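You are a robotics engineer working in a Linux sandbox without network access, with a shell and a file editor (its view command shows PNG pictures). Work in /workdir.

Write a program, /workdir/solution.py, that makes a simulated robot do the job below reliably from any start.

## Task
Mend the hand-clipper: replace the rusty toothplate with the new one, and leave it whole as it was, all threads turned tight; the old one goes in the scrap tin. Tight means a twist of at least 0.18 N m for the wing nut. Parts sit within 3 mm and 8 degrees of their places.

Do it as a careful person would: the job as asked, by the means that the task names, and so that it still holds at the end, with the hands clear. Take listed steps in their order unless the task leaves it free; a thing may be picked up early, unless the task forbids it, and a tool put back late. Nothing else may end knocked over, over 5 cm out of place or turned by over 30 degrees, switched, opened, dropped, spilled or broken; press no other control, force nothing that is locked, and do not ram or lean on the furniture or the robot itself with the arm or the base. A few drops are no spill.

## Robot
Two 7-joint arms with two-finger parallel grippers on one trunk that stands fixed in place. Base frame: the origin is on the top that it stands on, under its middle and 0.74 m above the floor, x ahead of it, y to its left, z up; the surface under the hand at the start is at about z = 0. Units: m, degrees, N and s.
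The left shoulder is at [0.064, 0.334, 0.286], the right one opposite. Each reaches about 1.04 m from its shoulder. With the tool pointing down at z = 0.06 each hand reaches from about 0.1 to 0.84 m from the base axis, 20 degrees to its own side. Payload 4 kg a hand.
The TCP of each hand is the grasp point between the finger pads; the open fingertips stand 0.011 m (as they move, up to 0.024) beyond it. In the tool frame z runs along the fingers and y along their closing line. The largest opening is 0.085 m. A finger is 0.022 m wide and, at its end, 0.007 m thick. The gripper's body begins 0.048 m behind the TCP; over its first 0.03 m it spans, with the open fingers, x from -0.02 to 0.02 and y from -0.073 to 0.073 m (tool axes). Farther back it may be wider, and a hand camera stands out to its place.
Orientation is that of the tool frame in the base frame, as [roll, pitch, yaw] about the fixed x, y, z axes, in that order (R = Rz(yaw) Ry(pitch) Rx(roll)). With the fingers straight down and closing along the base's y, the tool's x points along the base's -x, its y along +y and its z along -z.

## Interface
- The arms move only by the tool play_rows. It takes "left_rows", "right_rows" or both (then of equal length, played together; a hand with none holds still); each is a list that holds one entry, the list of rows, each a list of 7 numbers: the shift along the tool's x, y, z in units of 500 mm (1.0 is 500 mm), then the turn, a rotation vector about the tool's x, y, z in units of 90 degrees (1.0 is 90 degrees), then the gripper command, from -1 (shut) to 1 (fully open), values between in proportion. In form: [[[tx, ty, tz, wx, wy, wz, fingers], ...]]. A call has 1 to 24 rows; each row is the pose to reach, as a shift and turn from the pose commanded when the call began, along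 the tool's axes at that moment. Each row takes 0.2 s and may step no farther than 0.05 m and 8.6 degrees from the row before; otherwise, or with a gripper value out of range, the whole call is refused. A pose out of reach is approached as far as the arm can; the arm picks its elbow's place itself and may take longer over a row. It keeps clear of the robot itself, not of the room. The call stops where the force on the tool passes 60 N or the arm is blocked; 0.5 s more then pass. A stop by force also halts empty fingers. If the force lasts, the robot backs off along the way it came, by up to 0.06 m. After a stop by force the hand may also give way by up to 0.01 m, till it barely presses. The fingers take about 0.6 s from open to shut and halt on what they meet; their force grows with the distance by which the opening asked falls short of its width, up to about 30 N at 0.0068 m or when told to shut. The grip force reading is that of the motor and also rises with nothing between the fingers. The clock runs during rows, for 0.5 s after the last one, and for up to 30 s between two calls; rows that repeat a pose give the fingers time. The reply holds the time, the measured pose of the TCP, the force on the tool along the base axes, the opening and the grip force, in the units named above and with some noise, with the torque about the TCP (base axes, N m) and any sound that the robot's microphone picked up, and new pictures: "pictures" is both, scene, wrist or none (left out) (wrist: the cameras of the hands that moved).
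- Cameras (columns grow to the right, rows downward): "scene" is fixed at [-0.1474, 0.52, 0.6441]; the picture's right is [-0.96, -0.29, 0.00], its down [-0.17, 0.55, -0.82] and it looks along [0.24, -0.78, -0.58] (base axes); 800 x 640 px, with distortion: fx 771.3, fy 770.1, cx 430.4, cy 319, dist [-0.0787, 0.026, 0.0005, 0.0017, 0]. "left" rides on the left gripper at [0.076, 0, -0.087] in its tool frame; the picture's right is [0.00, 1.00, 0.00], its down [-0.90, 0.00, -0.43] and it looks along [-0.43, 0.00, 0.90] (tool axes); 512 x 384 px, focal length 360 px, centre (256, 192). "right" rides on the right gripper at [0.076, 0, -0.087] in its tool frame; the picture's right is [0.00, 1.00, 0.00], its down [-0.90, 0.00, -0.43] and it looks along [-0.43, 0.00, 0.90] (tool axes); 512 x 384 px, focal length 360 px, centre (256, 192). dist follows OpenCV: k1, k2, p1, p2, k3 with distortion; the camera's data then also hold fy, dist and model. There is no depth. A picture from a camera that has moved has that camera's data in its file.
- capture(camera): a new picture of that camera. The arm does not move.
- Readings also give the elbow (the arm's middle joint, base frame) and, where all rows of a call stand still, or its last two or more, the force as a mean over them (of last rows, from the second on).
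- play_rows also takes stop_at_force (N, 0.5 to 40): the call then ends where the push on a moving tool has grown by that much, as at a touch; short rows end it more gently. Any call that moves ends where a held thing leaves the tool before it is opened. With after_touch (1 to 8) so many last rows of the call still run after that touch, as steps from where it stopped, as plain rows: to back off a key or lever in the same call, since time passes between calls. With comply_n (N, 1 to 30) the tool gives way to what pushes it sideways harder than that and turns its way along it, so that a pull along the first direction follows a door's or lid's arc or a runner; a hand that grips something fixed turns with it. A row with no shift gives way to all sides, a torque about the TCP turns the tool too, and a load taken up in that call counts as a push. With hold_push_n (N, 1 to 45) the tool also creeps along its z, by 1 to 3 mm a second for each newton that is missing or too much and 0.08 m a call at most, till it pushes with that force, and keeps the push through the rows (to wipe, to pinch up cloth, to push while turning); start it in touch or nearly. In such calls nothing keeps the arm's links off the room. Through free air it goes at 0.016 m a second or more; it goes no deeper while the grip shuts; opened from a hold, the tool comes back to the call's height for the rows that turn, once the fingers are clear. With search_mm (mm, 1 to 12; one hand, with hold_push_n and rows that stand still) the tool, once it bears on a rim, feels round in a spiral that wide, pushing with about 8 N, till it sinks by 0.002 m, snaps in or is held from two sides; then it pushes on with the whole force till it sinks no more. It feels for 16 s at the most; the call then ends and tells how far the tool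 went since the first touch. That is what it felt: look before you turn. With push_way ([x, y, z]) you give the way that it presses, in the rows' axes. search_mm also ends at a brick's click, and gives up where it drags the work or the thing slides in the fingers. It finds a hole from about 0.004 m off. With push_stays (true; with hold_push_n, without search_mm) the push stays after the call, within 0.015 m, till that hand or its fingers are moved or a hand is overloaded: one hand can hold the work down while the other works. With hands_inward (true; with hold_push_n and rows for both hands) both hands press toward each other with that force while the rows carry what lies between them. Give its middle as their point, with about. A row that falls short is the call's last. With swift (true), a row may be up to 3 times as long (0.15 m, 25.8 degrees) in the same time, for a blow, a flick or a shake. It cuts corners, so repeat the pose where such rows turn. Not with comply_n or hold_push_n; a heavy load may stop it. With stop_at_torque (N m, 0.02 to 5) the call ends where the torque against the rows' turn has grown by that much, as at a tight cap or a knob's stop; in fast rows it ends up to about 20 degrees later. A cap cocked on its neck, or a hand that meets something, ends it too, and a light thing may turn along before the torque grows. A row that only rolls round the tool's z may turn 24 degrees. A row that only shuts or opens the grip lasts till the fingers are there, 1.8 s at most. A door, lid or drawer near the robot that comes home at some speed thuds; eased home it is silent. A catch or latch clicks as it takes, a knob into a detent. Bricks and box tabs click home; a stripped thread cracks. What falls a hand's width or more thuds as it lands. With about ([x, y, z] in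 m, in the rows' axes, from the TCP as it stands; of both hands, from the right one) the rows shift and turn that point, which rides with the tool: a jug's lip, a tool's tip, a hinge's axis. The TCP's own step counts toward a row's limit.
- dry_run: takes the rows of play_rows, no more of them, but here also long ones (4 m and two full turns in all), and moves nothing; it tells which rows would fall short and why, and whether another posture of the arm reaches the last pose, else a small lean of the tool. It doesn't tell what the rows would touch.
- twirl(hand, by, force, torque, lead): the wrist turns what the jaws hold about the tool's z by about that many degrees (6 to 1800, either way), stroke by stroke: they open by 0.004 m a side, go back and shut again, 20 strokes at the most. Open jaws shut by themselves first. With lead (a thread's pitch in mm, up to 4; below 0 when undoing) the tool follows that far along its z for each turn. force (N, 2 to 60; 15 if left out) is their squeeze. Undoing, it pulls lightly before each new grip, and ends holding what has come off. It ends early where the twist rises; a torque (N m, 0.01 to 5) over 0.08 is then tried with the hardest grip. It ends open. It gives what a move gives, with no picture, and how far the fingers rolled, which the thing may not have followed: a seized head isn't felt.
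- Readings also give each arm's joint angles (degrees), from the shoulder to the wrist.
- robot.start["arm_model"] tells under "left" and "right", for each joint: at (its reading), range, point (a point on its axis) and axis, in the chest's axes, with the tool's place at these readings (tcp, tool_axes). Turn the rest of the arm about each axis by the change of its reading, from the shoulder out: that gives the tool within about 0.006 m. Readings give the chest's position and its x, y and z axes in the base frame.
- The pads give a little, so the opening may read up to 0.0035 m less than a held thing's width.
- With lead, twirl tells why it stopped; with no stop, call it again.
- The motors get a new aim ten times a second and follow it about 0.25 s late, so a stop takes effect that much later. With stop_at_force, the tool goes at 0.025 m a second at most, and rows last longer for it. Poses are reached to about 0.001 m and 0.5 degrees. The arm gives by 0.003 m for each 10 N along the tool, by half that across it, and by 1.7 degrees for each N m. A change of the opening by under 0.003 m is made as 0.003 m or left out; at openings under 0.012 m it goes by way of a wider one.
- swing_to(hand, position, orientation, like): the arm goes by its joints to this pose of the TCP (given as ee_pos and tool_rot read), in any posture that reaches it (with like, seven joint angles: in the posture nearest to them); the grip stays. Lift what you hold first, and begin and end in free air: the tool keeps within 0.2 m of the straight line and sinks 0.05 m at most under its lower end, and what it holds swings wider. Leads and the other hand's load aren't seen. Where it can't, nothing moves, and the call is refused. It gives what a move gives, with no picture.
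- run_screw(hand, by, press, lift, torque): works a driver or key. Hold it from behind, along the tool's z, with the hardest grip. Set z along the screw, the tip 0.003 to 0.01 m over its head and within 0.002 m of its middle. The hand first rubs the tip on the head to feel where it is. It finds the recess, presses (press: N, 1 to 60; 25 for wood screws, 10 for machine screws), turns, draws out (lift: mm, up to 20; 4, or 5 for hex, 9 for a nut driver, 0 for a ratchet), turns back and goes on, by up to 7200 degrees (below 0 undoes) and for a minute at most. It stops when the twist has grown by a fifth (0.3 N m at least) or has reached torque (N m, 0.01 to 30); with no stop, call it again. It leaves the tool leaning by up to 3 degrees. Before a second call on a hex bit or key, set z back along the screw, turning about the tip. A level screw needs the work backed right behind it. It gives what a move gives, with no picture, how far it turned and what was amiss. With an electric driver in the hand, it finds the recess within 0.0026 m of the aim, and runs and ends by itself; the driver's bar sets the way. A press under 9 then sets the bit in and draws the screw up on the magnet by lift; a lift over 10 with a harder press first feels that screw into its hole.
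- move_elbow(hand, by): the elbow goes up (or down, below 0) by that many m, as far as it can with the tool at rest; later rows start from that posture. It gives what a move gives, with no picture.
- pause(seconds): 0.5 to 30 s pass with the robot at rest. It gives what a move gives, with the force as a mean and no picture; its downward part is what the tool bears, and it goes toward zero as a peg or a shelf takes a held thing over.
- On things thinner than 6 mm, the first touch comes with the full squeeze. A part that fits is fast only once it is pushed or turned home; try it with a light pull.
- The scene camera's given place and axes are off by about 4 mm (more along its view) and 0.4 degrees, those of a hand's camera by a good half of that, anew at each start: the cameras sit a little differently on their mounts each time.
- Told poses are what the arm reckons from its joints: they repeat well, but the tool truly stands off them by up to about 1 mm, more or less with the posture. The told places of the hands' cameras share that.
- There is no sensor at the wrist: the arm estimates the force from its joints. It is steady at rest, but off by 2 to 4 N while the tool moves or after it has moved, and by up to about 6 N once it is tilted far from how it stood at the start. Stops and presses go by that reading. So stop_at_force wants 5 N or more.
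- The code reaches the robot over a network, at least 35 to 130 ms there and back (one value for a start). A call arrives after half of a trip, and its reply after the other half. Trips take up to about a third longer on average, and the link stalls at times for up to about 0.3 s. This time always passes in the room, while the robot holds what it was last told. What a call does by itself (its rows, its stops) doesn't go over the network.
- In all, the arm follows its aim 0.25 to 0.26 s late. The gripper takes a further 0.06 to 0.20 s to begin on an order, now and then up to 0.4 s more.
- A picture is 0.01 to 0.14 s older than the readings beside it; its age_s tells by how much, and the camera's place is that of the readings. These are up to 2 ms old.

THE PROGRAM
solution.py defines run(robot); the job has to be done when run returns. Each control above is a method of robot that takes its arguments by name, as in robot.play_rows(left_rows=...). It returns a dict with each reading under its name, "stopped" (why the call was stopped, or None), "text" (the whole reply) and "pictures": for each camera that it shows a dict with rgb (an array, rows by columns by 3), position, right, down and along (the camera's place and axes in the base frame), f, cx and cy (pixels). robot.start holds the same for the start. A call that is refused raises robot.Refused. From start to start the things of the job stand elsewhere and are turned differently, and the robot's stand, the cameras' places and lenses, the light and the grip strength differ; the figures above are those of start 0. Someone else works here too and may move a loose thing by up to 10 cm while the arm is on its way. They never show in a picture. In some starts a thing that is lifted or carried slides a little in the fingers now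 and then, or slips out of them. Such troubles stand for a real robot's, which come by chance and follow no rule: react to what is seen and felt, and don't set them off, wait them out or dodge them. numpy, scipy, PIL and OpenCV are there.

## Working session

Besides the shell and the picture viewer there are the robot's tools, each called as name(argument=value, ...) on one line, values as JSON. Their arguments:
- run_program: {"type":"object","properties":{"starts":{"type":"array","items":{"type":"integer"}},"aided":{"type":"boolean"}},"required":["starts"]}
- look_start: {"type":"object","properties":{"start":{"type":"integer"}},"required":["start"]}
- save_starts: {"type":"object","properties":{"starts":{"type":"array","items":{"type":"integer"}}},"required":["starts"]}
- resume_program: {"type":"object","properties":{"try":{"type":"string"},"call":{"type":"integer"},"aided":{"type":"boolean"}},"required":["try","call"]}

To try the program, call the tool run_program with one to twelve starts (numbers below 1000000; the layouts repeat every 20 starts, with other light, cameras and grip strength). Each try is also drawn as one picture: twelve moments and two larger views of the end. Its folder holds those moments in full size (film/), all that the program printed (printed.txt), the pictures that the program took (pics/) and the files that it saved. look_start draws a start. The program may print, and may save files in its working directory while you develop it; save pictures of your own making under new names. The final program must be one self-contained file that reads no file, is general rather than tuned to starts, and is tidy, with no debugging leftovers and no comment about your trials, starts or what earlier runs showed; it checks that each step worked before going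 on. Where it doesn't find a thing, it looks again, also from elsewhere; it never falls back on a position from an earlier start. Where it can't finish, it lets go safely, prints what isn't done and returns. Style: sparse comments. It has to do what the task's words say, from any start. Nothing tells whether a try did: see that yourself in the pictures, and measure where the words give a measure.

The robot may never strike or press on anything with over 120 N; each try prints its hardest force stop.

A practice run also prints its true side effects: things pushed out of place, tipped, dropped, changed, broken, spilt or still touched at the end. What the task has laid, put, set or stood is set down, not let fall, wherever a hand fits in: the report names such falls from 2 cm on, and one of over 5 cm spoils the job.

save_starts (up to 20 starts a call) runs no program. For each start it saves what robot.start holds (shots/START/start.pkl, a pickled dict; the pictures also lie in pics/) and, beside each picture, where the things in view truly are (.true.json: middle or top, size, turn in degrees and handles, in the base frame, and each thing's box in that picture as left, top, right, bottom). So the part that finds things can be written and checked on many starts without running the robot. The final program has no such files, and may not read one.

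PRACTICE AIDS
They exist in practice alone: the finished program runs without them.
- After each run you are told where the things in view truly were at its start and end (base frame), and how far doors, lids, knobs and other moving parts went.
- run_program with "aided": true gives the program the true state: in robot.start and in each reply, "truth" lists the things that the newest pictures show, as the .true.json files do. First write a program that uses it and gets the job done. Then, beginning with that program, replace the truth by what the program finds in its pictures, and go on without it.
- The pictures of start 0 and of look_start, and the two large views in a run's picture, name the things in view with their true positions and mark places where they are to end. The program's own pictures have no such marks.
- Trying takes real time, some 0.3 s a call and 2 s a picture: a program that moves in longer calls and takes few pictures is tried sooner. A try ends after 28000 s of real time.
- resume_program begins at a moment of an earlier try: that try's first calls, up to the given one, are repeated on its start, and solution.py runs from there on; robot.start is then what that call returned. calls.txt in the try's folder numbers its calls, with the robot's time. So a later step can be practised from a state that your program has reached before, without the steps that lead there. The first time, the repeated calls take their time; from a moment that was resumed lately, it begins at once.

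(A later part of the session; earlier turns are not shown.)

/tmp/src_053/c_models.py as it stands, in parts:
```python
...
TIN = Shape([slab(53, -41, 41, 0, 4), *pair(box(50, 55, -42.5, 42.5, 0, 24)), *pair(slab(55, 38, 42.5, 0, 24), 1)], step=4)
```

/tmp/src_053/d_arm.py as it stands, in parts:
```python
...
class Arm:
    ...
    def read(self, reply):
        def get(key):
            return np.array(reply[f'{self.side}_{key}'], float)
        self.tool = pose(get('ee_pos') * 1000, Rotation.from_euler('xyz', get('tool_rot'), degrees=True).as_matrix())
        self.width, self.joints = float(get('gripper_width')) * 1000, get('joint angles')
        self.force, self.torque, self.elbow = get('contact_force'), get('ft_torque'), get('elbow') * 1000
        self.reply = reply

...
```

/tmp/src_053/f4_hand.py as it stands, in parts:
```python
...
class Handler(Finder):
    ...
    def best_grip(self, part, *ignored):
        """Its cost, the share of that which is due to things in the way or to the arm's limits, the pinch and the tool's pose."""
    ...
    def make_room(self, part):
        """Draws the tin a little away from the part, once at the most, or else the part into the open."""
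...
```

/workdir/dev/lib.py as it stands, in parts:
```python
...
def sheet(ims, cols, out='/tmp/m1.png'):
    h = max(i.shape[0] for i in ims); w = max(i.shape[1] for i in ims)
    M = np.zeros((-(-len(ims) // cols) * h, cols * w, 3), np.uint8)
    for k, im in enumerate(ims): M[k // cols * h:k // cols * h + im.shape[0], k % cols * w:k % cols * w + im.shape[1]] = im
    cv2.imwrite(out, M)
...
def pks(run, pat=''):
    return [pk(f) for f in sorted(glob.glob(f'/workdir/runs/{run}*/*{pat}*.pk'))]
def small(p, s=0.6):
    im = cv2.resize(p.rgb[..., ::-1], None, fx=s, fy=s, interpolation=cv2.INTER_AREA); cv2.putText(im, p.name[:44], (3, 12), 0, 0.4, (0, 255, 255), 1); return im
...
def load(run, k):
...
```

run_program(starts=[181,183,184,185,186,187,188,189,191,194,197,199], aided=true)

```text
start 181: the program ran to its end; ended at 921 s after 605 calls; force stops 0; side effects: none; picture: runs/053_start181/film.png
truly, at the start (base frame, m): new toothplate middle [0.169, -0.034, 0.007], turned 75.0 degrees; thumb handle middle [0.272, -0.229, 0.044], turned 0.0 degrees; finger lever middle [0.303, -0.224, 0.047], turned 0.0 degrees; head cover middle [0.29, -0.166, 0.051], turned 0.0 degrees; brass washer middle [0.29, -0.165, 0.066], turned 0.0 degrees; wing nut middle [0.29, -0.165, 0.079], turned 0.0 degrees; rusty toothplate middle [0.29, -0.143, 0.042], turned 0.0 degrees; scrap tin top [0.292, 0.005, 0.004], turned -91.0 degrees; clipper leaflet middle [0.515, -0.161, 0.133], turned -82.0 degrees; scrap tin middle [0.292, 0.005, 0.012], turned -91.0 degrees
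truly, at the end (base frame, m): new toothplate middle [0.291, -0.144, 0.042], turned 0.0 degrees; thumb handle middle [0.273, -0.23, 0.044], turned 0.0 degrees; finger lever middle [0.302, -0.224, 0.047], turned -1.0 degrees; head cover middle [0.289, -0.166, 0.051], turned 0.0 degrees; brass washer middle [0.289, -0.166, 0.065], turned 3.0 degrees; wing nut middle [0.29, -0.165, 0.079], turned 71.0 degrees; rusty toothplate middle [0.291, 0.003, 0.011], turned 0.0 degrees; scrap tin top [0.292, 0.005, 0.004], turned -91.0 degrees; clipper leaflet middle [0.515, -0.161, 0.133], turned -82.0 degrees; scrap tin middle [0.292, 0.005, 0.012], turned -91.0 degrees
lay the finger lever aside: forced
put the rusty toothplate in the tin: forced
put on the head cover: forced
The clipper is mended.
steps 36

start 183: the program ran to its end; ended at 753 s after 485 calls; force stops 0; side effects: none; picture: runs/053_start183/film.png
truly, at the start (base frame, m): new toothplate middle [0.363, -0.113, 0.007], turned -128.0 degrees; thumb handle middle [0.272, -0.279, 0.044], turned 0.0 degrees; finger lever middle [0.303, -0.274, 0.047], turned 0.0 degrees; head cover middle [0.29, -0.216, 0.051], turned 0.0 degrees; brass washer middle [0.29, -0.215, 0.066], turned 0.0 degrees; wing nut middle [0.29, -0.215, 0.079], turned 0.0 degrees; rusty toothplate middle [0.29, -0.193, 0.042], turned 0.0 degrees; scrap tin top [0.279, 0.019, 0.004], turned 121.0 degrees; clipper leaflet middle [0.591, -0.24, 0.133], turned -94.0 degrees; scrap tin middle [0.279, 0.019, 0.012], turned 121.0 degrees
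truly, at the end (base frame, m): new toothplate middle [0.29, -0.193, 0.042], turned -1.0 degrees; thumb handle middle [0.273, -0.279, 0.044], turned 0.0 degrees; finger lever middle [0.303, -0.273, 0.047], turned 0.0 degrees; head cover middle [0.29, -0.216, 0.051], turned 0.0 degrees; brass washer middle [0.291, -0.215, 0.065], turned -10.0 degrees; wing nut middle [0.29, -0.215, 0.079], turned 79.0 degrees; rusty toothplate middle [0.28, 0.018, 0.011], turned -1.0 degrees; scrap tin top [0.279, 0.019, 0.004], turned 121.0 degrees; clipper leaflet middle [0.591, -0.24, 0.133], turned -94.0 degrees; scrap tin middle [0.279, 0.019, 0.012], turned 121.0 degrees; brass thumb nut middle [0.11, -0.515, 0.007], turned -89.0 degrees
lay the head cover aside: forced
lay the thumb handle aside: forced
put on the new toothplate: forced
The clipper is mended.
steps 33

start 184: the program ran to its end; ended at 888 s after 505 calls; force stops 0; side effects: none; picture: runs/053_start184/film.png
truly, at the start (base frame, m): new toothplate middle [0.148, -0.025, 0.007], turned -39.0 degrees; thumb handle middle [0.222, -0.179, 0.044], turned 0.0 degrees; finger lever middle [0.253, -0.174, 0.047], turned 0.0 degrees; head cover middle [0.24, -0.116, 0.051], turned 0.0 degrees; brass washer middle [0.24, -0.115, 0.066], turned 0.0 degrees; wing nut middle [0.24, -0.115, 0.079], turned 0.0 degrees; rusty toothplate middle [0.24, -0.093, 0.042], turned 0.0 degrees; scrap tin top [0.27, 0.155, 0.004], turned -90.0 degrees; clipper leaflet middle [0.425, -0.278, 0.133], turned -93.0 degrees; scrap tin middle [0.27, 0.155, 0.012], turned -90.0 degrees
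truly, at the end (base frame, m): new toothplate middle [0.241, -0.093, 0.042], turned 1.0 degrees; thumb handle middle [0.222, -0.18, 0.044], turned 1.0 degrees; finger lever middle [0.253, -0.175, 0.047], turned -1.0 degrees; head cover middle [0.241, -0.116, 0.051], turned 0.0 degrees; brass washer middle [0.24, -0.116, 0.065], turned 16.0 degrees; wing nut middle [0.24, -0.115, 0.079], turned 85.0 degrees; rusty toothplate middle [0.271, 0.155, 0.014], turned -71.0 degrees; scrap tin top [0.27, 0.155, 0.004], turned -90.0 degrees; clipper leaflet middle [0.425, -0.278, 0.133], turned -93.0 degrees; scrap tin middle [0.27, 0.155, 0.012], turned -90.0 degrees
lay the wing nut aside: forced
lay the finger lever aside: forced
put the rusty toothplate in the tin: forced
The clipper is mended.
steps 36

start 185: the program ran to its end; ended at 1262 s after 722 calls; force stops 0; side effects: none; picture: runs/053_start185/film.png
truly, at the start (base frame, m): new toothplate middle [0.134, -0.136, 0.007], turned -31.0 degrees; thumb handle middle [0.222, -0.229, 0.044], turned 0.0 degrees; finger lever middle [0.253, -0.224, 0.047], turned 0.0 degrees; head cover middle [0.24, -0.166, 0.051], turned 0.0 degrees; brass washer middle [0.24, -0.165, 0.066], turned 0.0 degrees; wing nut middle [0.24, -0.165, 0.079], turned 0.0 degrees; rusty toothplate middle [0.24, -0.143, 0.042], turned 0.0 degrees; scrap tin top [0.221, 0.109, 0.004], turned 144.0 degrees; clipper leaflet middle [0.524, -0.203, 0.133], turned -94.0 degrees
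truly, at the end (base frame, m): new toothplate middle [0.24, -0.143, 0.042], turned 1.0 degrees; thumb handle middle [0.222, -0.23, 0.044], turned 0.0 degrees; finger lever middle [0.253, -0.225, 0.047], turned 0.0 degrees; head cover middle [0.24, -0.167, 0.051], turned 0.0 degrees; brass washer middle [0.24, -0.166, 0.065], turned -8.0 degrees; wing nut middle [0.24, -0.165, 0.079], turned 89.0 degrees; rusty toothplate middle [0.22, 0.109, 0.011], turned -15.0 degrees; scrap tin top [0.221, 0.109, 0.004], turned 144.0 degrees; clipper leaflet middle [0.524, -0.203, 0.133], turned -94.0 degrees; scrap tin middle [0.221, 0.109, 0.012], turned 144.0 degrees
lay the wing nut aside: forced
take off the rusty toothplate: the rusty toothplate is not where it was
take off the rusty toothplate: the rusty toothplate is not where it was
put the rusty toothplate in the tin: forced
pick up the rusty toothplate: the rusty toothplate is not where it was
pick up the rusty toothplate: the rusty toothplate is not where it was
pick up the rusty toothplate: the rusty toothplate was hard to get at
put on the finger lever: forced
lay the spring aside: there is no free way
The clipper is mended.
steps 57

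start 186: the program ran to its end; ended at 1137 s after 667 calls; force stops 0; side effects: none; picture: runs/053_start186/film.png
truly, at the start (base frame, m): new toothplate middle [0.185, -0.056, 0.007], turned -154.0 degrees; thumb handle middle [0.272, -0.179, 0.044], turned 0.0 degrees; finger lever middle [0.303, -0.174, 0.047], turned 0.0 degrees; head cover middle [0.29, -0.116, 0.051], turned 0.0 degrees; brass washer middle [0.29, -0.115, 0.066], turned 0.0 degrees; wing nut middle [0.29, -0.115, 0.079], turned 0.0 degrees; rusty toothplate middle [0.29, -0.093, 0.042], turned 0.0 degrees; scrap tin top [0.338, 0.079, 0.004], turned 38.0 degrees; scrap tin middle [0.338, 0.079, 0.012], turned 38.0 degrees; clipper leaflet middle [0.499, -0.223, 0.133], turned -92.0 degrees
truly, at the end (base frame, m): new toothplate middle [0.29, -0.094, 0.042], turned 0.0 degrees; thumb handle middle [0.272, -0.18, 0.044], turned 1.0 degrees; finger lever middle [0.302, -0.174, 0.047], turned -1.0 degrees; head cover middle [0.291, -0.117, 0.051], turned 0.0 degrees; brass washer middle [0.29, -0.116, 0.065], turned 0.0 degrees; wing nut middle [0.29, -0.115, 0.079], turned 86.0 degrees; rusty toothplate middle [0.338, 0.078, 0.011], turned 0.0 degrees; scrap tin top [0.338, 0.079, 0.004], turned 38.0 degrees; clipper leaflet middle [0.499, -0.223, 0.133], turned -92.0 degrees; scrap tin middle [0.338, 0.079, 0.012], turned 38.0 degrees
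lay the wing nut aside: forced
lay the finger lever aside: forced
The clipper is mended.
steps 48

start 187: the program ran to its end; ended at 870 s after 533 calls; force stops 0; side effects: none; picture: runs/053_start187/film.png
truly, at the start (base frame, m): new toothplate middle [0.246, 0.014, 0.007], turned 151.0 degrees; thumb handle middle [0.272, -0.179, 0.044], turned 0.0 degrees; finger lever middle [0.303, -0.174, 0.047], turned 0.0 degrees; head cover middle [0.29, -0.116, 0.051], turned 0.0 degrees; brass washer middle [0.29, -0.115, 0.066], turned 0.0 degrees; wing nut middle [0.29, -0.115, 0.079], turned 0.0 degrees; rusty toothplate middle [0.29, -0.093, 0.042], turned 0.0 degrees; clipper leaflet middle [0.516, -0.17, 0.133], turned -86.0 degrees; scrap tin middle [0.22, 0.144, 0.012], turned -9.0 degrees
truly, at the end (base frame, m): new toothplate middle [0.29, -0.093, 0.042], turned 0.0 degrees; thumb handle middle [0.273, -0.179, 0.044], turned 0.0 degrees; finger lever middle [0.303, -0.173, 0.047], turned -1.0 degrees; head cover middle [0.29, -0.116, 0.051], turned 0.0 degrees; brass washer middle [0.291, -0.116, 0.065], turned 10.0 degrees; wing nut middle [0.29, -0.115, 0.079], turned 86.0 degrees; rusty toothplate middle [0.22, 0.146, 0.011], turned 5.0 degrees; scrap tin top [0.22, 0.144, 0.004], turned -9.0 degrees; clipper leaflet middle [0.516, -0.17, 0.133], turned -86.0 degrees; scrap tin middle [0.22, 0.144, 0.012], turned -9.0 degrees
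put the rusty toothplate in the tin: forced
pick up the rusty toothplate: the rusty toothplate is not where it was
put on the thumb handle: forced
put on the washer: forced
The clipper is mended.
steps 41

start 188: the program ran to its end; ended at 512 s after 294 calls; force stops 0; side effects: none; picture: runs/053_start188/film.png
truly, at the start (base frame, m): new toothplate middle [0.094, 0.042, 0.007], turned 97.0 degrees; thumb handle middle [0.222, -0.179, 0.044], turned 0.0 degrees; finger lever middle [0.253, -0.174, 0.047], turned 0.0 degrees; head cover middle [0.24, -0.116, 0.051], turned 0.0 degrees; brass washer middle [0.24, -0.115, 0.066], turned 0.0 degrees; wing nut middle [0.24, -0.115, 0.079], turned 0.0 degrees; rusty toothplate middle [0.24, -0.093, 0.042], turned 0.0 degrees; scrap tin top [0.252, 0.082, 0.004], turned -92.0 degrees; clipper leaflet middle [0.445, -0.247, 0.133], turned -96.0 degrees; scrap tin middle [0.252, 0.082, 0.012], turned -92.0 degrees
truly, at the end (base frame, m): new toothplate middle [0.094, 0.042, 0.007], turned 97.0 degrees; thumb handle middle [0.222, -0.179, 0.043], turned 0.0 degrees; finger lever middle [0.428, 0.089, 0.005], turned -7.0 degrees; coil spring middle [0.055, 0.005, 0.006], turned 71.0 degrees; head cover middle [0.355, 0.063, 0.011], turned 0.0 degrees; brass washer middle [0.224, -0.02, 0.004], turned -23.0 degrees; wing nut middle [0.133, -0.116, 0.01], turned 155.0 degrees; rusty toothplate middle [0.24, -0.094, 0.042], turned -1.0 degrees; scrap tin top [0.252, 0.082, 0.004], turned -92.0 degrees; scrap tin middle [0.252, 0.082, 0.012], turned -92.0 degrees; clipper leaflet middle [0.445, -0.247, 0.133], turned -96.0 degrees; clamp disc middle [0.29, 0.43, 0.008], turned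 -90.0 degrees
lay the wing nut aside: forced
lay the finger lever aside: forced
find the spring: the spring is not to be seen
find the spring: the spring is not to be seen
stopped at 16

start 189: the program ran to its end; ended at 927 s after 573 calls; force stops 0; side effects: none; picture: runs/053_start189/film.png
truly, at the start (base frame, m): new toothplate middle [0.072, -0.059, 0.007], turned 75.0 degrees; thumb handle middle [0.284, -0.111, 0.044], turned 45.0 degrees; finger lever middle [0.302, -0.085, 0.047], turned 45.0 degrees; head cover middle [0.252, -0.054, 0.051], turned 45.0 degrees; brass washer middle [0.251, -0.053, 0.066], turned 45.0 degrees; wing nut middle [0.251, -0.053, 0.079], turned 45.0 degrees; rusty toothplate middle [0.236, -0.038, 0.042], turned 45.0 degrees; scrap tin top [0.221, 0.072, 0.004], turned -10.0 degrees; clipper leaflet middle [0.462, 0.129, 0.133], turned -42.0 degrees; scrap tin middle [0.221, 0.072, 0.012], turned -10.0 degrees
truly, at the end (base frame, m): new toothplate middle [0.236, -0.037, 0.042], turned 45.0 degrees; thumb handle middle [0.284, -0.112, 0.044], turned 45.0 degrees; finger lever middle [0.301, -0.086, 0.047], turned 44.0 degrees; head cover middle [0.252, -0.054, 0.051], turned 45.0 degrees; brass washer middle [0.252, -0.053, 0.065], turned 52.0 degrees; wing nut middle [0.251, -0.053, 0.079], turned 127.0 degrees; rusty toothplate middle [0.222, 0.073, 0.011], turned 45.0 degrees; scrap tin top [0.221, 0.072, 0.004], turned -10.0 degrees; scrap tin middle [0.221, 0.072, 0.012], turned -10.0 degrees; clipper leaflet middle [0.462, 0.129, 0.133], turned -42.0 degrees
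lay the head cover aside: forced
lay the finger lever aside: forced
put on the new toothplate: forced
The clipper is mended.
steps 47

start 191: the program ran to its end; ended at 1274 s after 693 calls; force stops 0; side effects: none; picture: runs/053_start191/film.png
truly, at the start (base frame, m): new toothplate middle [0.168, -0.099, 0.007], turned 103.0 degrees; thumb handle middle [0.222, -0.279, 0.044], turned 0.0 degrees; finger lever middle [0.253, -0.274, 0.047], turned 0.0 degrees; head cover middle [0.24, -0.216, 0.051], turned 0.0 degrees; brass washer middle [0.24, -0.215, 0.066], turned 0.0 degrees; wing nut middle [0.24, -0.215, 0.079], turned 0.0 degrees; rusty toothplate middle [0.24, -0.193, 0.042], turned 0.0 degrees; scrap tin top [0.248, 0.017, 0.004], turned 151.0 degrees; clipper leaflet middle [0.536, -0.256, 0.133], turned -86.0 degrees; scrap tin middle [0.248, 0.017, 0.012], turned 151.0 degrees
truly, at the end (base frame, m): new toothplate middle [0.24, -0.193, 0.042], turned 0.0 degrees; thumb handle middle [0.221, -0.28, 0.044], turned 0.0 degrees; finger lever middle [0.252, -0.274, 0.047], turned -1.0 degrees; head cover middle [0.24, -0.216, 0.051], turned 0.0 degrees; brass washer middle [0.24, -0.215, 0.065], turned 33.0 degrees; wing nut middle [0.24, -0.215, 0.079], turned -103.0 degrees; rusty toothplate middle [0.248, 0.019, 0.011], turned -2.0 degrees; scrap tin top [0.248, 0.017, 0.004], turned 151.0 degrees; clipper leaflet middle [0.536, -0.256, 0.133], turned -86.0 degrees; scrap tin middle [0.248, 0.017, 0.012], turned 151.0 degrees
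lay the thumb handle aside: forced
put the rusty toothplate in the tin: forced
pick up the wing nut: the wing nut is not where it was
pick up the wing nut: the wing nut was not between the fingers
pick up the wing nut: the wing nut was hard to get at
pick up the wing nut: the wing nut was not between the fingers
pick up the wing nut: the wing nut was not between the fingers
pick up the wing nut: the wing nut was hard to get at
lay the wing nut aside: forced
The clipper is mended.
steps 54

start 194: the program ran to its end; ended at 1322 s after 704 calls; force stops 0; side effects: none; picture: runs/053_start194/film.png
truly, at the start (base frame, m): new toothplate middle [0.175, -0.148, 0.007], turned 138.0 degrees; thumb handle middle [0.272, -0.229, 0.044], turned 0.0 degrees; finger lever middle [0.303, -0.224, 0.047], turned 0.0 degrees; head cover middle [0.29, -0.166, 0.051], turned 0.0 degrees; brass washer middle [0.29, -0.165, 0.066], turned 0.0 degrees; wing nut middle [0.29, -0.165, 0.079], turned 0.0 degrees; rusty toothplate middle [0.29, -0.143, 0.042], turned 0.0 degrees; scrap tin top [0.296, -0.04, 0.004], turned -89.0 degrees; clipper leaflet middle [0.512, -0.259, 0.133], turned -75.0 degrees; scrap tin middle [0.296, -0.04, 0.012], turned -89.0 degrees
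truly, at the end (base frame, m): new toothplate middle [0.29, -0.143, 0.042], turned 1.0 degrees; thumb handle middle [0.27, -0.229, 0.043], turned -1.0 degrees; finger lever middle [0.302, -0.224, 0.047], turned -1.0 degrees; coil spring middle [0.311, -0.106, 0.006], turned 13.0 degrees; head cover middle [0.189, 0.004, 0.011], turned 0.0 degrees; brass washer middle [0.2, -0.08, 0.004], turned -8.0 degrees; wing nut middle [0.207, -0.175, 0.01], turned 108.0 degrees; rusty toothplate middle [0.296, -0.06, 0.011], turned -3.0 degrees; scrap tin top [0.296, -0.039, 0.004], turned -89.0 degrees; scrap tin middle [0.296, -0.039, 0.012], turned -89.0 degrees; clipper leaflet middle [0.512, -0.259, 0.133], turned -75.0 degrees
lay the wing nut aside: forced
put the rusty toothplate in the tin: forced
pick up the new toothplate: the fingers met something beside the new toothplate
put on the finger lever: forced
pick up the spring: the spring was hard to get at
pick up the spring: the spring is not where it was
pick up the spring: the spring is not where it was
pick up the spring: the fingers met something beside the spring
pick up the spring: the fingers met something beside the spring
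pick up the spring: the fingers met something beside the spring
pick up the spring: the fingers met something beside the spring
pick up the spring: the fingers met something beside the spring
pick up the spring: the fingers met something beside the spring
Not done: pick up the spring, and what follows it.
steps 58

start 197: the program ran to its end; ended at 1059 s after 650 calls; force stops 0; side effects: none; picture: runs/053_start197/film.png
truly, at the start (base frame, m): new toothplate middle [0.127, -0.225, 0.007], turned 157.0 degrees; thumb handle middle [0.222, -0.229, 0.044], turned 0.0 degrees; finger lever middle [0.253, -0.224, 0.047], turned 0.0 degrees; head cover middle [0.24, -0.166, 0.051], turned 0.0 degrees; brass washer middle [0.24, -0.165, 0.066], turned 0.0 degrees; wing nut middle [0.24, -0.165, 0.079], turned 0.0 degrees; rusty toothplate middle [0.24, -0.143, 0.042], turned 0.0 degrees; scrap tin top [0.22, 0.104, 0.004], turned 20.0 degrees; clipper leaflet middle [0.429, -0.283, 0.133], turned -90.0 degrees
truly, at the end (base frame, m): new toothplate middle [0.24, -0.143, 0.042], turned 0.0 degrees; thumb handle middle [0.222, -0.23, 0.044], turned 0.0 degrees; finger lever middle [0.253, -0.224, 0.047], turned -1.0 degrees; head cover middle [0.24, -0.167, 0.051], turned 0.0 degrees; brass washer middle [0.241, -0.165, 0.065], turned 10.0 degrees; wing nut middle [0.24, -0.165, 0.079], turned 93.0 degrees; rusty toothplate middle [0.22, 0.102, 0.011], turned 0.0 degrees; scrap tin top [0.22, 0.104, 0.004], turned 20.0 degrees; clipper leaflet middle [0.429, -0.283, 0.133], turned -90.0 degrees; scrap tin middle [0.22, 0.104, 0.012], turned 20.0 degrees
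lay the finger lever aside: forced
put on the new toothplate: forced
put on the head cover: forced
The clipper is mended.
steps 52

start 199: the program ran to its end; ended at 1019 s after 623 calls; force stops 0; side effects: hc teeth worn was dropped, not set down; picture: runs/053_start199/film.png
truly, at the start (base frame, m): new toothplate middle [0.129, -0.015, 0.007], turned 58.0 degrees; thumb handle middle [0.122, -0.179, 0.044], turned 0.0 degrees; finger lever middle [0.153, -0.174, 0.047], turned 0.0 degrees; head cover middle [0.14, -0.116, 0.051], turned 0.0 degrees; brass washer middle [0.14, -0.115, 0.066], turned 0.0 degrees; wing nut middle [0.14, -0.115, 0.079], turned 0.0 degrees; rusty toothplate middle [0.14, -0.093, 0.042], turned 0.0 degrees; scrap tin top [0.129, 0.155, 0.004], turned -56.0 degrees; clipper leaflet middle [0.386, -0.095, 0.133], turned -104.0 degrees
truly, at the end (base frame, m): new toothplate middle [0.141, -0.093, 0.042], turned 0.0 degrees; thumb handle middle [0.123, -0.179, 0.044], turned 0.0 degrees; finger lever middle [0.153, -0.174, 0.047], turned 0.0 degrees; head cover middle [0.139, -0.116, 0.051], turned 0.0 degrees; brass washer middle [0.14, -0.115, 0.066], turned 21.0 degrees; wing nut middle [0.14, -0.115, 0.079], turned -56.0 degrees; rusty toothplate middle [0.138, 0.117, 0.013], turned 42.0 degrees; scrap tin top [0.129, 0.155, 0.004], turned -56.0 degrees; clipper leaflet middle [0.386, -0.095, 0.133], turned -104.0 degrees; scrap tin middle [0.129, 0.155, 0.012], turned -56.0 degrees; brass thumb nut middle [-0.04, -0.415, 0.007], turned -89.0 degrees
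put the rusty toothplate in the tin: forced
    short [142.1 119.6  99. ] t 401.7 ["left hand out of reach, approached as far as the arm can: row 19 (row 19: the arm would meet the robot's body; short by 0.0 m and 5.0 degrees)"]
pick up the rusty toothplate: the arm did not get where it was sent
    short [141.7 119.6 108. ] t 403.8 ["left hand out of reach, approached as far as the arm can: row 3 (row 3: the arm would meet the robot's body; short by 0.004 m and 0.0 degrees)"]
    short [141.7 119.6 108. ] t 404.6 ["left hand out of reach, approached as far as the arm can: row 1 (row 1: the arm would meet the robot's body; short by 0.005 m and 0.0 degrees)"]
    short [141.7 119.9 109.5] t 406.3 ["left hand out of reach, approached as far as the arm can: row 1 (row 1: the arm would meet the robot's body; short by 0.029 m and 0.0 degrees)"]
pick up the new toothplate: the new toothplate was not between the fingers
pick up the new toothplate: the new toothplate is not where it was
put on the thumb handle: forced
   SLIP at [195.7   5.2  67.1] t 691.6
put on the head cover: it slipped out of the fingers
put on the head cover: the head cover does not go home
put on the washer: forced
The clipper is mended.
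steps 48
```

```bash
cd /workdir; F='grep -v None.at\|block.0\|askew\|comes_off\|press.#'; echo == 185; grep "rusty" runs/053_start185/log.txt | $F | cut -c1-200 | head -40;  echo == 191; awk '/pick up the wing nut/{f=1} f' runs/053_start191/log.txt | $F | grep -v "^[0-9]" | cut -c1-210 | head -42
```

```text
== 185
12 take off the rusty toothplate | call 188 t 350 cpu 58
   t354 spot #36 rusty toothplate (240.2 -164.6 0.0 y-0.1 t0.0) w85.3 False  score 0.40
   TROUBLE Trouble('the rusty toothplate is not where it was') call 191 at (240.0 -146.0 108.4 y-100.9 t179.7) lution.py", line 1045, in miss
13 find the rusty toothplate | call 193 t 358 cpu 58
      discern #40 rusty toothplate [ 240.22 -143.34   20.  ] 130 score 0.44 cpu 1 [ 239.93 -142.88   41.45] yaw -0 tilt 1 ([0.24, -0.143, 0.042], 0.0, 0, [0.035, 0.05])
   t367 recover #40 rusty toothplate (239.2 -163.5 -1.7 y-0.2 t1.3) w85.3 None   fitted True astray False
14 take off the rusty toothplate | call 202 t 367 cpu 61
   t370 choose_grip #40 rusty toothplate (239.2 -163.5 -1.7 y-0.2 t1.3) w85.3 (240.3 -146.2 63.7 y175.6 t178.7)   pinch 11.6 lean [0.96 0.88 0.  ]
   t372 spot #41 rusty toothplate (239.2 -163.5 -1.7 y-0.2 t1.3) w85.3 False  score 0.39
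   TROUBLE Trouble('the rusty toothplate is not where it was') call 205 at (240.6 -146.3 107.3 y158.4 t178.8) lution.py", line 1045, in miss
15 find the rusty toothplate | call 207 t 375 cpu 61
      discern #45 rusty toothplate [ 239.93 -142.88   20.  ] 130 score 0.46 cpu 2 [ 240.25 -142.69   42.47] yaw -0 tilt 1 ([0.24, -0.143, 0.042], 0.0, 0, [0.035, 0.05])
   t384 recover #45 rusty toothplate (239.3 -163.3 -0.7 y-0.4 t1.5) w85.3 None   fitted True astray False
16 take off the rusty toothplate | call 216 t 384 cpu 64
   t388 choose_grip #45 rusty toothplate (239.3 -163.3 -0.7 y-0.4 t1.5) w85.3 (240.7 -146.0 64.8 y5.5 t178.5)   pinch 11.6 lean [0.99 1.08 0.  ]
   t389 spot #46 rusty toothplate (238.8 -164.1 -0.7 y-0.9 t1.5) w85.3 True  score 0.42
   t389 choose_grip #46 rusty toothplate (238.8 -164.1 -0.7 y-0.9 t1.5) w85.3 (240.4 -146.9 64.8 y5.0 t178.5)   pinch 11.6 lean [1.   1.07 0.  ]
   t396 pick #47 rusty toothplate (238.5 -163.7 8.1 y-0.8 t1.4) w11.9 None  score 0.32
17 put the rusty toothplate in the tin | call 225 t 396 cpu 64
   FORCED rusty toothplate 4 14 [232.  -55.6  75.1]
   truth [('rusty toothplate', [0.238, -0.08, 0.012], -3.0, 25, [0.0, 0.023])]
18 find the rusty toothplate | call 230 t 404 cpu 64
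      discern #52 rusty toothplate [237.53 -78.02   8.  ] 40.358430550805 score 0.49 cpu 33 [237.61 -84.97   2.01] yaw 168 tilt 155 ([0.238, -0.08, 0.012], -3.0, 25, [0.0, 0.023])
   t413 recover #52 rusty toothplate (239.0 -86.4 54.4 y168.3 t154.7) w85.3 None   fitted False astray True
19 pick up the rusty toothplate | call 239 t 413 cpu 98
   t444 choose_grip #52 rusty toothplate (239.0 -86.4 54.4 y168.3 t154.7) w85.3 (238.4 -82.8 28.9 y105.5 t169.1)   pinch 42.2 lean [10.84  1.11  0.  ]
   t450 spot #53 rusty toothplate (239.0 -86.4 54.4 y168.3 t154.7) w85.3 False  score 0.13
   TROUBLE Trouble('the rusty toothplate is not where it was') call 242 at (237.9 -82.7 74.2 y104.0 t168.9) lution.py", line 1045, in miss
20 find the rusty toothplate | call 244 t 453 cpu 102
      discern #57 rusty toothplate [235.84 -80.45   8.  ] 40.358430550805 score 0.49 cpu 29 [237.68 -85.08   2.78] yaw 173 tilt 154 ([0.238, -0.08, 0.012], -3.0, 25, [0.0, 0.023])
   t463 recover #57 rusty toothplate (238.3 -85.7 54.3 y173.5 t153.8) w85.3 None   fitted False astray True
21 pick up the rusty toothplate | call 253 t 463 cpu 132
   t494 choose_grip #57 rusty toothplate (238.3 -85.7 54.3 y173.5 t153.8) w85.3 (237.9 -86.4 28.1 y96.2 t170.2)   pinch 42.2 lean [9.81 0.26 0.  ]
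   t502 spot #58 rusty toothplate (238.3 -85.7 54.3 y173.5 t153.8) w85.3 False  score 0.15
   TROUBLE Trouble('the rusty toothplate is not where it was') call 256 at (237.3 -86.8 72.5 y91.6 t170.2) lution.py", line 1045, in miss
22 find the rusty toothplate | call 258 t 506 cpu 136
      discern #62 rusty toothplate [236.27 -80.31   8.  ] 40.358430550805 score 0.51 cpu 27 [237.62 -84.85   2.49] yaw 172 tilt 154 ([0.238, -0.08, 0.012], -3.0, 25, [0.0, 0.023])
   t516 recover #62 rusty toothplate (238.6 -85.6 54.4 y172.1 t154.0) w85.3 None   fitted False astray True
23 pick up the rusty toothplate | call 267 t 516 cpu 164
   t560 make_room #62 rusty toothplate (238.6 -85.6 54.4 y172.1 t154.0) w0.0 True  
== 191
   t699 spot #80 wing nut (235.3 -115.9 -70.0 y-20.7 t0.0) w85.2 False  score 0.11
   TROUBLE Trouble('the wing nut is not where it was') call 419 at (235.1 -114.8 71.8 y108.7 t179.8) lution.py", line 1045, in miss
   t714 find_tin #84  w85.2 False  
      discern #84 wing nut [231.28 -96.14   8.  ] 33.27156260422189 score 0.56 cpu 2 [231.28 -94.73   7.08] yaw -27 tilt 87 ([0.232, -0.095, 0.007], 168.0, 90, [-0.005, 0.018])
   t714 recover #84 wing nut (216.0 -172.4 3.9 y-27.4 t87.3) w85.2 None   fitted False astray True
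   t722 choose_grip #84 wing nut (216.0 -172.4 3.9 y-27.4 t87.3) w85.2 (224.9 -95.0 28.9 y56.1 t163.5)   pinch 34.3 lean [ -6.48 -15.17   0.  ]
   t728 spot #85 wing nut (212.7 -171.7 3.9 y-29.3 t87.3) w85.2 True  score 0.45
   t728 choose_grip #85 wing nut (212.7 -171.7 3.9 y-29.3 t87.3) w85.2 (224.2 -94.6 28.9 y54.2 t163.5)   pinch 34.3 lean [ -6.98 -14.95   0.  ]
   TROUBLE Trouble('the wing nut was not between the fingers') call 442 at (223.3 -95.3 59.2 y55.6 t163.5) lution.py", line 1327, in shut
   t763 find_tin #89  w85.2 True  
      discern #89 wing nut [232.38 -97.35   8.  ] 33.27156260422189 score 0.51 cpu 13 [233.35 -95.87   7.24] yaw -32 tilt 93 ([0.234, -0.095, 0.007], 165.0, 90, [-0.005, 0.018])
   t763 recover #89 wing nut (213.7 -172.5 11.9 y-32.1 t93.4) w85.2 None   fitted False astray True
      play {'stop_at_force': 5} touch at [233.2 -96.1  37.5] goal [233.35 -95.87  31.31] F [-0.8  1.3  1.6] tq [-0.21  0.06  0.24] q7 -0.6 []
   t795 make_room #89 wing nut (213.7 -172.5 11.9 y-32.1 t93.4) w0.0 True  
   TROUBLE Trouble('the wing nut was hard to get at') call 462 at (268.9 -96.2 65.5 y119.8 t179.9) lution.py", line 1045, in miss
   t809 find_tin #93  w85.2 False  
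      discern #93 wing nut [240.67 -97.17   8.  ] 33.27156260422189 score 0.54 cpu 12 [240.03 -95.81   6.99] yaw -3 tilt 86 ([0.24, -0.096, 0.007], 165.0, 90, [-0.005, 0.018])
   t809 recover #93 wing nut (217.2 -171.6 2.8 y-2.8 t86.4) w85.2 None   fitted False astray True
   t827 choose_grip #93 wing nut (217.2 -171.6 2.8 y-2.8 t86.4) w85.2 (247.4 -90.1 30.2 y-160.8 t150.5)   pinch 34.3 lean [-22.01  19.61   0.  ]
   t838 spot #94 wing nut (219.7 -171.3 2.8 y-1.0 t86.4) w85.2 True  score 0.43
   t838 choose_grip #94 wing nut (219.7 -171.3 2.8 y-1.0 t86.4) w85.2 (246.1 -93.6 30.2 y167.7 t160.2)   pinch 34.3 lean [-10.7   16.66   0.  ]
   TROUBLE Trouble('the wing nut was not between the fingers') call 490 at (245.6 -93.7 60.1 y167.2 t160.1) lution.py", line 1327, in shut
   t870 find_tin #98  w85.2 False  
      discern #98 wing nut [ 239.68 -103.86    8.  ] 33.27156260422189 score 0.52 cpu 15 [ 241.66 -102.53    7.53] yaw -6 tilt 92 ([0.242, -0.102, 0.007], 155.0, 90, [-0.005, 0.018])
   t870 recover #98 wing nut (209.1 -174.8 10.5 y-5.9 t92.4) w85.2 None   fitted False astray True
   t890 choose_grip #98 wing nut (209.1 -174.8 10.5 y-5.9 t92.4) w85.2 (250.3 -100.8 28.7 y161.8 t152.8)   pinch 34.3 lean [-11.52  24.68   0.  ]
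   t897 spot #99 wing nut (208.9 -174.0 10.5 y-6.5 t92.4) w85.2 True  score 0.49
   t897 choose_grip #99 wing nut (208.9 -174.0 10.5 y-6.5 t92.4) w85.2 (250.8 -100.5 28.7 y161.2 t152.8)   pinch 34.3 lean [-11.28  24.8    0.  ]
   TROUBLE Trouble('the wing nut was not between the fingers') call 512 at (250.2 -100.0 57.1 y160.9 t152.5) lution.py", line 1327, in shut
   t922 find_tin #103  w85.2 True  
      discern #103 wing nut [ 233.79 -106.71    8.  ] 33.27156260422189 score 0.53 cpu 15 [ 234.92 -105.15    7.44] yaw -169 tilt 90 ([0.235, -0.105, 0.007], 178.0, 90, [-0.005, 0.018])
   t922 recover #103 wing nut (231.2 -184.4 7.4 y-169.3 t90.1) w85.2 None   fitted False astray True
      play {'stop_at_force': 5} touch at [ 235.  -105.7   37.5] goal [ 234.92 -105.15   30.84] F [0.1 1.8 1. ] tq [-0.32  0.23  0.06] q7 -20.4 []
   t959 make_room #103 wing nut (231.2 -184.4 7.4 y-169.3 t90.1) w0.0 True  
   TROUBLE Trouble('the wing nut was hard to get at') call 534 at (269.9 -104.5 66.2 y-150.1 t179.7) lution.py", line 1045, in miss
   t973 find_tin #107  w85.2 True  
      discern #107 wing nut [ 237.79 -101.05    8.  ] 33.27156260422189 score 0.54 cpu 12 [ 236.95 -100.07    6.61] yaw -9 tilt 115 ([0.237, -0.1, 0.006], 174.0, 117, [-0.004, 0.017])
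   t973 recover #107 wing nut (228.1 -171.4 39.8 y-9.0 t115.0) w85.2 None   fitted False astray True
   t991 choose_grip #107 wing nut (228.1 -171.4 39.8 y-9.0 t115.0) w85.2 (236.8 -95.9 27.0 y-86.0 t161.0)   pinch 34.3 lean [-19.04   0.42   0.  ]
   t1002 spot #108 wing nut (228.6 -171.1 39.8 y-8.5 t115.0) w85.2 True  score 0.52
   t1002 choose_grip #108 wing nut (228.6 -171.1 39.8 y-8.5 t115.0) w85.2 (236.7 -95.5 27.0 y-85.5 t161.0)   pinch 34.3 lean [-19.04   0.27   0.  ]
   t1009 pick #109 wing nut (231.2 -172.5 51.6 y-7.0 t114.9) w34.0 None  score 0.48
```

```bash
cd /workdir; F='grep -v None.at\|block.0\|askew\|comes_off\|press.#'; echo == 194; awk '/FORCED finger/{f=1} f' runs/053_start194/log.txt | $F | grep "^[0-9]*.pick\|spring\|touch" | grep -v "find the" | cut -c1-200 | head -50; python - <<'Q'
import glob, re, collections
import numpy as np
sc = collections.defaultdict(list)
for f in sorted(glob.glob('runs/04[3-9]*/log.txt') + glob.glob('runs/05*/log.txt')):
    for m in re.finditer(r'spot #\d+ (.*?) \([-\d.]+ [-\d.]+ ([-\d.]+) y\S+ t([\d.]+)\) w\S+ (True|False)  score ([\d.]+)', open(f).read()):
        sc[m.group(1), 'seat' if abs(float(m.group(2))) < 0.5 else 'table' if float(m.group(3)) < 0.1 else 'astray'].append(float(m.group(5)))
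for k, v in sorted(sc.items()): print(k, len(v), np.sort(v)[:9], np.median(v))
Q
```

```text
== 194
   truth [('finger lever', [0.297, -0.176, 0.047], -26.0, 25, [0.031, 0.064]), ('coil spring', [0.278, -0.109, 0.012], -94.0, 90, [0.0, 0.024])]
      discern #84 spring [ 303.63 -137.71   20.  ] 130 score 0.62 cpu 4 [ 277.36 -109.01   14.4 ] yaw 170 tilt 88 ([0.278, -0.109, 0.012], -94.0, 90, [0.0, 0.024])
   t678 recover #84 spring (225.2 -93.4 11.8 y141.3 t88.0) w85.2 None   fitted False astray True
28 pick up the finger lever | call 393 t 678 cpu 151
      play {'stop_at_force': 5} touch at [403.4   2.2  34.8] goal [403.73   1.75  15.62] F [-1.5  0.7 -0.2] tq [-0.01 -0.13 -0.09] q7 -104.5 []
31 pick up the spring | call 425 t 729 cpu 158
      play {'stop_at_force': 5} touch at [ 279.2 -102.6   48.3] goal [ 279.09 -102.52   41.89] F [-1.4 -0.4 -0.9] tq [ 0.5  -0.15  0.02] q7 22.8 []
   t754 make_room #91 spring (225.2 -93.4 11.8 y141.3 t88.0) w0.0 True  
   TROUBLE Trouble('the spring was hard to get at') call 436 at (312.2 -93.0 76.9 y78.4 t176.8) lution.py", line 1045, in miss
      discern #95 spring [ 277.36 -109.01   13.6 ] 130 score 0.57 cpu 2 [ 309.58 -106.78    6.5 ] yaw 15 tilt 149 ([0.311, -0.106, 0.006], 13.0, 96, [0.0, 0.012])
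   t770 recover #95 spring (304.8 -86.5 -45.2 y13.1 t0.0) w84.8 None   fitted False astray False
33 pick up the finger lever | call 447 t 770 cpu 170
      play {'stop_at_force': 5} touch at [ 306.6 -214.7   69.1] goal [ 306.33 -214.49   65.65] F [-0.9  0.3 -0.1] tq [ 0.14 -0.06 -0.03] q7 -152.2 []
      play {'stop_at_force': 5} touch at [ 306.3 -214.7   69.5] goal [ 306.33 -215.59   65.65] F [-0.9  2.3  0.5] tq [ 0.01 -0.09 -0.14] q7 -152.3 []
      play {'stop_at_force': 5} touch at [ 305.7 -214.4   68.9] goal [ 305.23 -214.49   65.65] F [-0.3  0.6 -0.7] tq [ 0.27 -0.1  -0.1 ] q7 -152.1 []
35 pick up the spring | call 478 t 816 cpu 172
   t818 make_room #100 spring (304.8 -86.5 -45.2 y13.1 t0.0) w84.8 False  
   t818 choose_grip #100 spring (304.8 -86.5 -45.2 y13.1 t0.0) w84.8 (308.3 -101.6 30.8 y-76.9 t168.0)   pinch 24 lean [-11.69  -2.71   0.  ]
   t829 spot #101 spring (304.8 -86.5 -45.2 y13.1 t0.0) w60.0 False  score 0.50
   TROUBLE Trouble('the spring is not where it was') call 483 at (308.4 -101.8 76.1 y-76.3 t168.2) lution.py", line 1045, in miss
      discern #105 spring [ 308.69 -107.34    8.  ] 27.481185841096995 score 0.47 cpu 18 [ 310.33 -107.59    6.89] yaw -151 tilt 104 ([0.311, -0.106, 0.006], 13.0, 96, [0.0, 0.012])
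   t846 recover #105 spring (314.2 -127.4 -45.2 y-167.9 t0.0) w84.8 None   fitted False astray False
37 pick up the spring | call 496 t 846 cpu 205
   t873 make_room #105 spring (314.2 -127.4 -45.2 y-167.9 t0.0) w84.8 False  
   t882 spot #106 spring (314.2 -127.4 -45.2 y-167.9 t0.0) w60.0 False  score 0.45
   TROUBLE Trouble('the spring is not where it was') call 500 at (309.2 -106.5 77.0 y172.8 t179.7) lution.py", line 1045, in miss
      discern #110 spring [ 309.84 -107.32    5.3 ] 130 score 0.41 cpu 17 [ 309.81 -106.62    6.42] yaw 15 tilt 77 ([0.311, -0.106, 0.006], 13.0, 96, [0.0, 0.012])
   t897 recover #110 spring (304.8 -87.0 -45.2 y14.0 t0.0) w84.8 None   fitted False astray False
39 pick up the spring | call 511 t 897 cpu 234
   t920 make_room #110 spring (304.8 -87.0 -45.2 y14.0 t0.0) w84.8 False  
   t926 spot #111 spring (312.1 -129.7 -45.2 y-175.5 t0.0) w60.0 True  score 0.39
   t926 choose_grip #111 spring (312.1 -129.7 -45.2 y-175.5 t0.0) w60.0 (310.2 -104.2 30.8 y-85.5 t168.0)   pinch 24 lean [-11.96  -0.93   0.  ]
      play {'stop_at_force': 8} touch at [ 310.7 -104.2   51.7] goal [ 310.16 -104.24   30.85] F [-0.8  1.   0.1] tq [ 0.35 -0.02  0.12] q7 -123.7 []
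   TROUBLE Trouble('the fingers met something beside the spring') call 521 at (310.1 -104.2 81.5 y-85.5 t168.1) on.py", line 1321, in approach
      discern #115 spring [ 308.69 -107.36    8.  ] 27.481185841096995 score 0.48 cpu 15 [ 309.46 -106.47    6.28] yaw 11 tilt 5 ([0.311, -0.106, 0.006], 13.0, 96, [0.0, 0.012])
   t950 recover #115 spring (304.7 -86.8 -45.2 y13.4 t0.0) w84.8 None   fitted False astray False
42 pick up the spring | call 543 t 984 cpu 310
   t1016 make_room #119 spring (304.7 -86.8 -45.2 y13.4 t0.0) w84.8 False  
   t1023 spot #120 spring (305.8 -86.8 -45.2 y13.5 t0.0) w60.0 True  score 0.46
      play {'stop_at_force': 8} touch at [ 311.1 -107.3   53.2] goal [ 310.63 -106.76   31.38] F [-0.5  0.8  1. ] tq [ 0.21  0.01 -0.02] q7 -145.2 []
   TROUBLE Trouble('the fingers met something beside the spring') call 550 at (309.8 -106.6 83.2 y-76.6 t179.9) on.py", line 1321, in approach
      discern #124 spring [ 308.76 -107.66    8.  ] 27.481185841096995 score 0.51 cpu 12 [ 309.9  -106.36    7.  ] yaw -170 tilt 63 ([0.311, -0.106, 0.006], 13.0, 96, [0.0, 0.012])
   t1045 recover #124 spring (315.4 -126.6 -45.2 y-164.3 t0.0) w84.8 None   fitted False astray False
45 pick up the spring | call 574 t 1077 cpu 340
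   t1084 make_room #128 spring (315.4 -126.6 -45.2 y-164.3 t0.0) w84.8 False  
   t1091 spot #129 spring (305.6 -86.7 -45.2 y13.8 t0.0) w60.0 True  score 0.50
      play {'stop_at_force': 8} touch at [ 310.2 -106.3   53. ] goal [ 310.47 -106.63   31.38] F [ 0.2 -0.3  0.8] tq [0.35 0.06 0.03] q7 -144.6 []
   TROUBLE Trouble('the fingers met something beside the spring') call 581 at (310.0 -106.0 82.9 y157.1 t179.8) on.py", line 1321, in approach
      discern #133 spring [ 308.69 -107.67    8.  ] 27.481185841096995 score 0.55 cpu 1 [ 309.47 -106.74    6.44] yaw -168 tilt 8 ([0.311, -0.106, 0.006], 13.0, 96, [0.0, 0.012])
   t1113 recover #133 spring (314.8 -127.0 -45.2 y-165.6 t0.0) w84.8 None   fitted False astray False
('finger lever', 'astray') 52 [0.01 0.24 0.38 0.39 0.41 0.41 0.42 0.43 0.44] 0.54
('finger lever', 'seat') 104 [0.31 0.49 0.5  0.51 0.51 0.52 0.52 0.52 0.52] 0.59
('finger lever', 'table') 166 [0.06 0.35 0.49 0.5  0.51 0.52 0.53 0.54 0.55] 0.63
('head cover', 'astray') 18 [0.51 0.52 0.54 0.55 0.59 0.59 0.59 0.62 0.64] 0.65
('head cover', 'seat') 94 [0.56 0.57 0.59 0.59 0.61 0.63 0.64 0.65 0.66] 0.72
('head cover', 'table') 108 [0.47 0.49 0.51 0.54 0.55 0.55 0.56 0.56 0.56] 0.66
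('new toothplate', 'astray') 2 [0.51 0.58] 0.5449999999999999
('new toothplate', 'seat') 48 [0.46 0.5  0.53 0.53 0.53 0.54 0.54 0.54 0.55] 0.59
('new toothplate', 'table') 133 [0.02 0.03 0.23 0.5  0.52 0.52 0.52 0.54 0.55] 0.61
('rusty toothplate', 'astray') 18 [0.04 0.13 0.15 0.22 0.29 0.32 0.33 0.34 0.35] 0.37
('rusty toothplate', 'seat') 49 [0.4  0.43 0.43 0.44 0.44 0.44 0.44 0.44 0.45] 0.48
('rusty toothplate', 'table') 7 [0.08 0.18 0.44 0.49 0.58 0.6  0.6 ] 0.49
('spring', 'astray') 24 [0.   0.   0.   0.06 0.19 0.3  0.32 0.45 0.47] 0.48
('spring', 'seat') 28 [0.27 0.28 0.29 0.3  0.3  0.31 0.31 0.32 0.33] 0.36
('spring', 'table') 79 [0.14 0.22 0.22 0.26 0.27 0.39 0.45 0.46 0.46] 0.6
('thumb handle', 'astray') 14 [0.36 0.39 0.48 0.49 0.54 0.56 0.57 0.57 0.58] 0.57
('thumb handle', 'seat') 99 [0.53 0.54 0.56 0.56 0.57 0.57 0.57 0.57 0.57] 0.6
('thumb handle', 'table') 121 [0.05 0.06 0.06 0.51 0.54 0.56 0.56 0.57 0.58] 0.65
('washer', 'astray') 11 [0.36 0.49 0.53 0.53 0.54 0.56 0.56 0.56 0.57] 0.56
('washer', 'seat') 95 [0.49 0.49 0.49 0.51 0.51 0.53 0.53 0.53 0.53] 0.63
('washer', 'table') 106 [0.01 0.07 0.61 0.63 0.63 0.65 0.65 0.65 0.65] 0.73
('wing nut', 'astray') 15 [0.21 0.41 0.41 0.43 0.43 0.44 0.45 0.46 0.46] 0.46
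('wing nut', 'seat') 40 [0.48 0.49 0.49 0.5  0.51 0.52 0.54 0.54 0.54] 0.59
('wing nut', 'table') 190 [0.11 0.13 0.15 0.16 0.45 0.46 0.47 0.48 0.48] 0.57
```

```bash
cd /workdir; grep -n "^43[6-9]\|^44[0-2]\|^48[6-9]" runs/053_start191/calls.txt | cut -c1-260; cat > /tmp/t1.py <<'Q'
exec(open('/workdir/dev/lib.py').read())
for k in (31, 35, 39):
    job = load('053_start194', k); part = job.spring
    a, b = job.best_grip(part), job.best_grip(part, TIN)
    print(k, part.middle, [round(v) for v in a[:2]], [round(v) for v in b[:2]], a[2] and a[2].width, b[2].width, job.shifted, job.tin[:2, 3])
    real = job.drag
    def drag(points, spots, things, length):
        job.hover = lambda *a: None
        r = real(points, spots, things, length); print('   drag', length, None if r is None else r[:2, 3], 'path', len(job.path)); return r
    job.drag = drag; job.arm.settle = lambda *a: None
    job.make_room(part)
P = pks('053_start194', '10[3-5]_') + pks('053_start191', '08[3-5]_')
sheet([small(p, 0.8) for p in P], 3)
Q
python /tmp/t1.py
```

```text
436:436 733.0 s play_rows
437:437 734.0 s play_rows
438:438 735.2 s play_rows
439:439 736.1 s play_rows
440:440 736.9 s play_rows
441:441 738.6 s play_rows
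442:442 739.4 s play_rows
486:486 850.5 s play_rows
487:487 851.4 s play_rows
488:488 852.2 s play_rows
489:489 854.2 s play_rows
31 [ 277.36 -109.01   13.6 ] [734, 605] [734, 605] 12 12 False [297.41 -36.94]
   drag 35 None path 71
35 [ 309.43 -106.51    5.3 ] [674, 642] [674, 642] 24 24 False [297.41 -36.94]
   drag 35 None path 0
39 [ 309.73 -106.89    5.3 ] [681, 681] [681, 681] 24 24 False [297.41 -36.94]
   drag 35 None path 0
```

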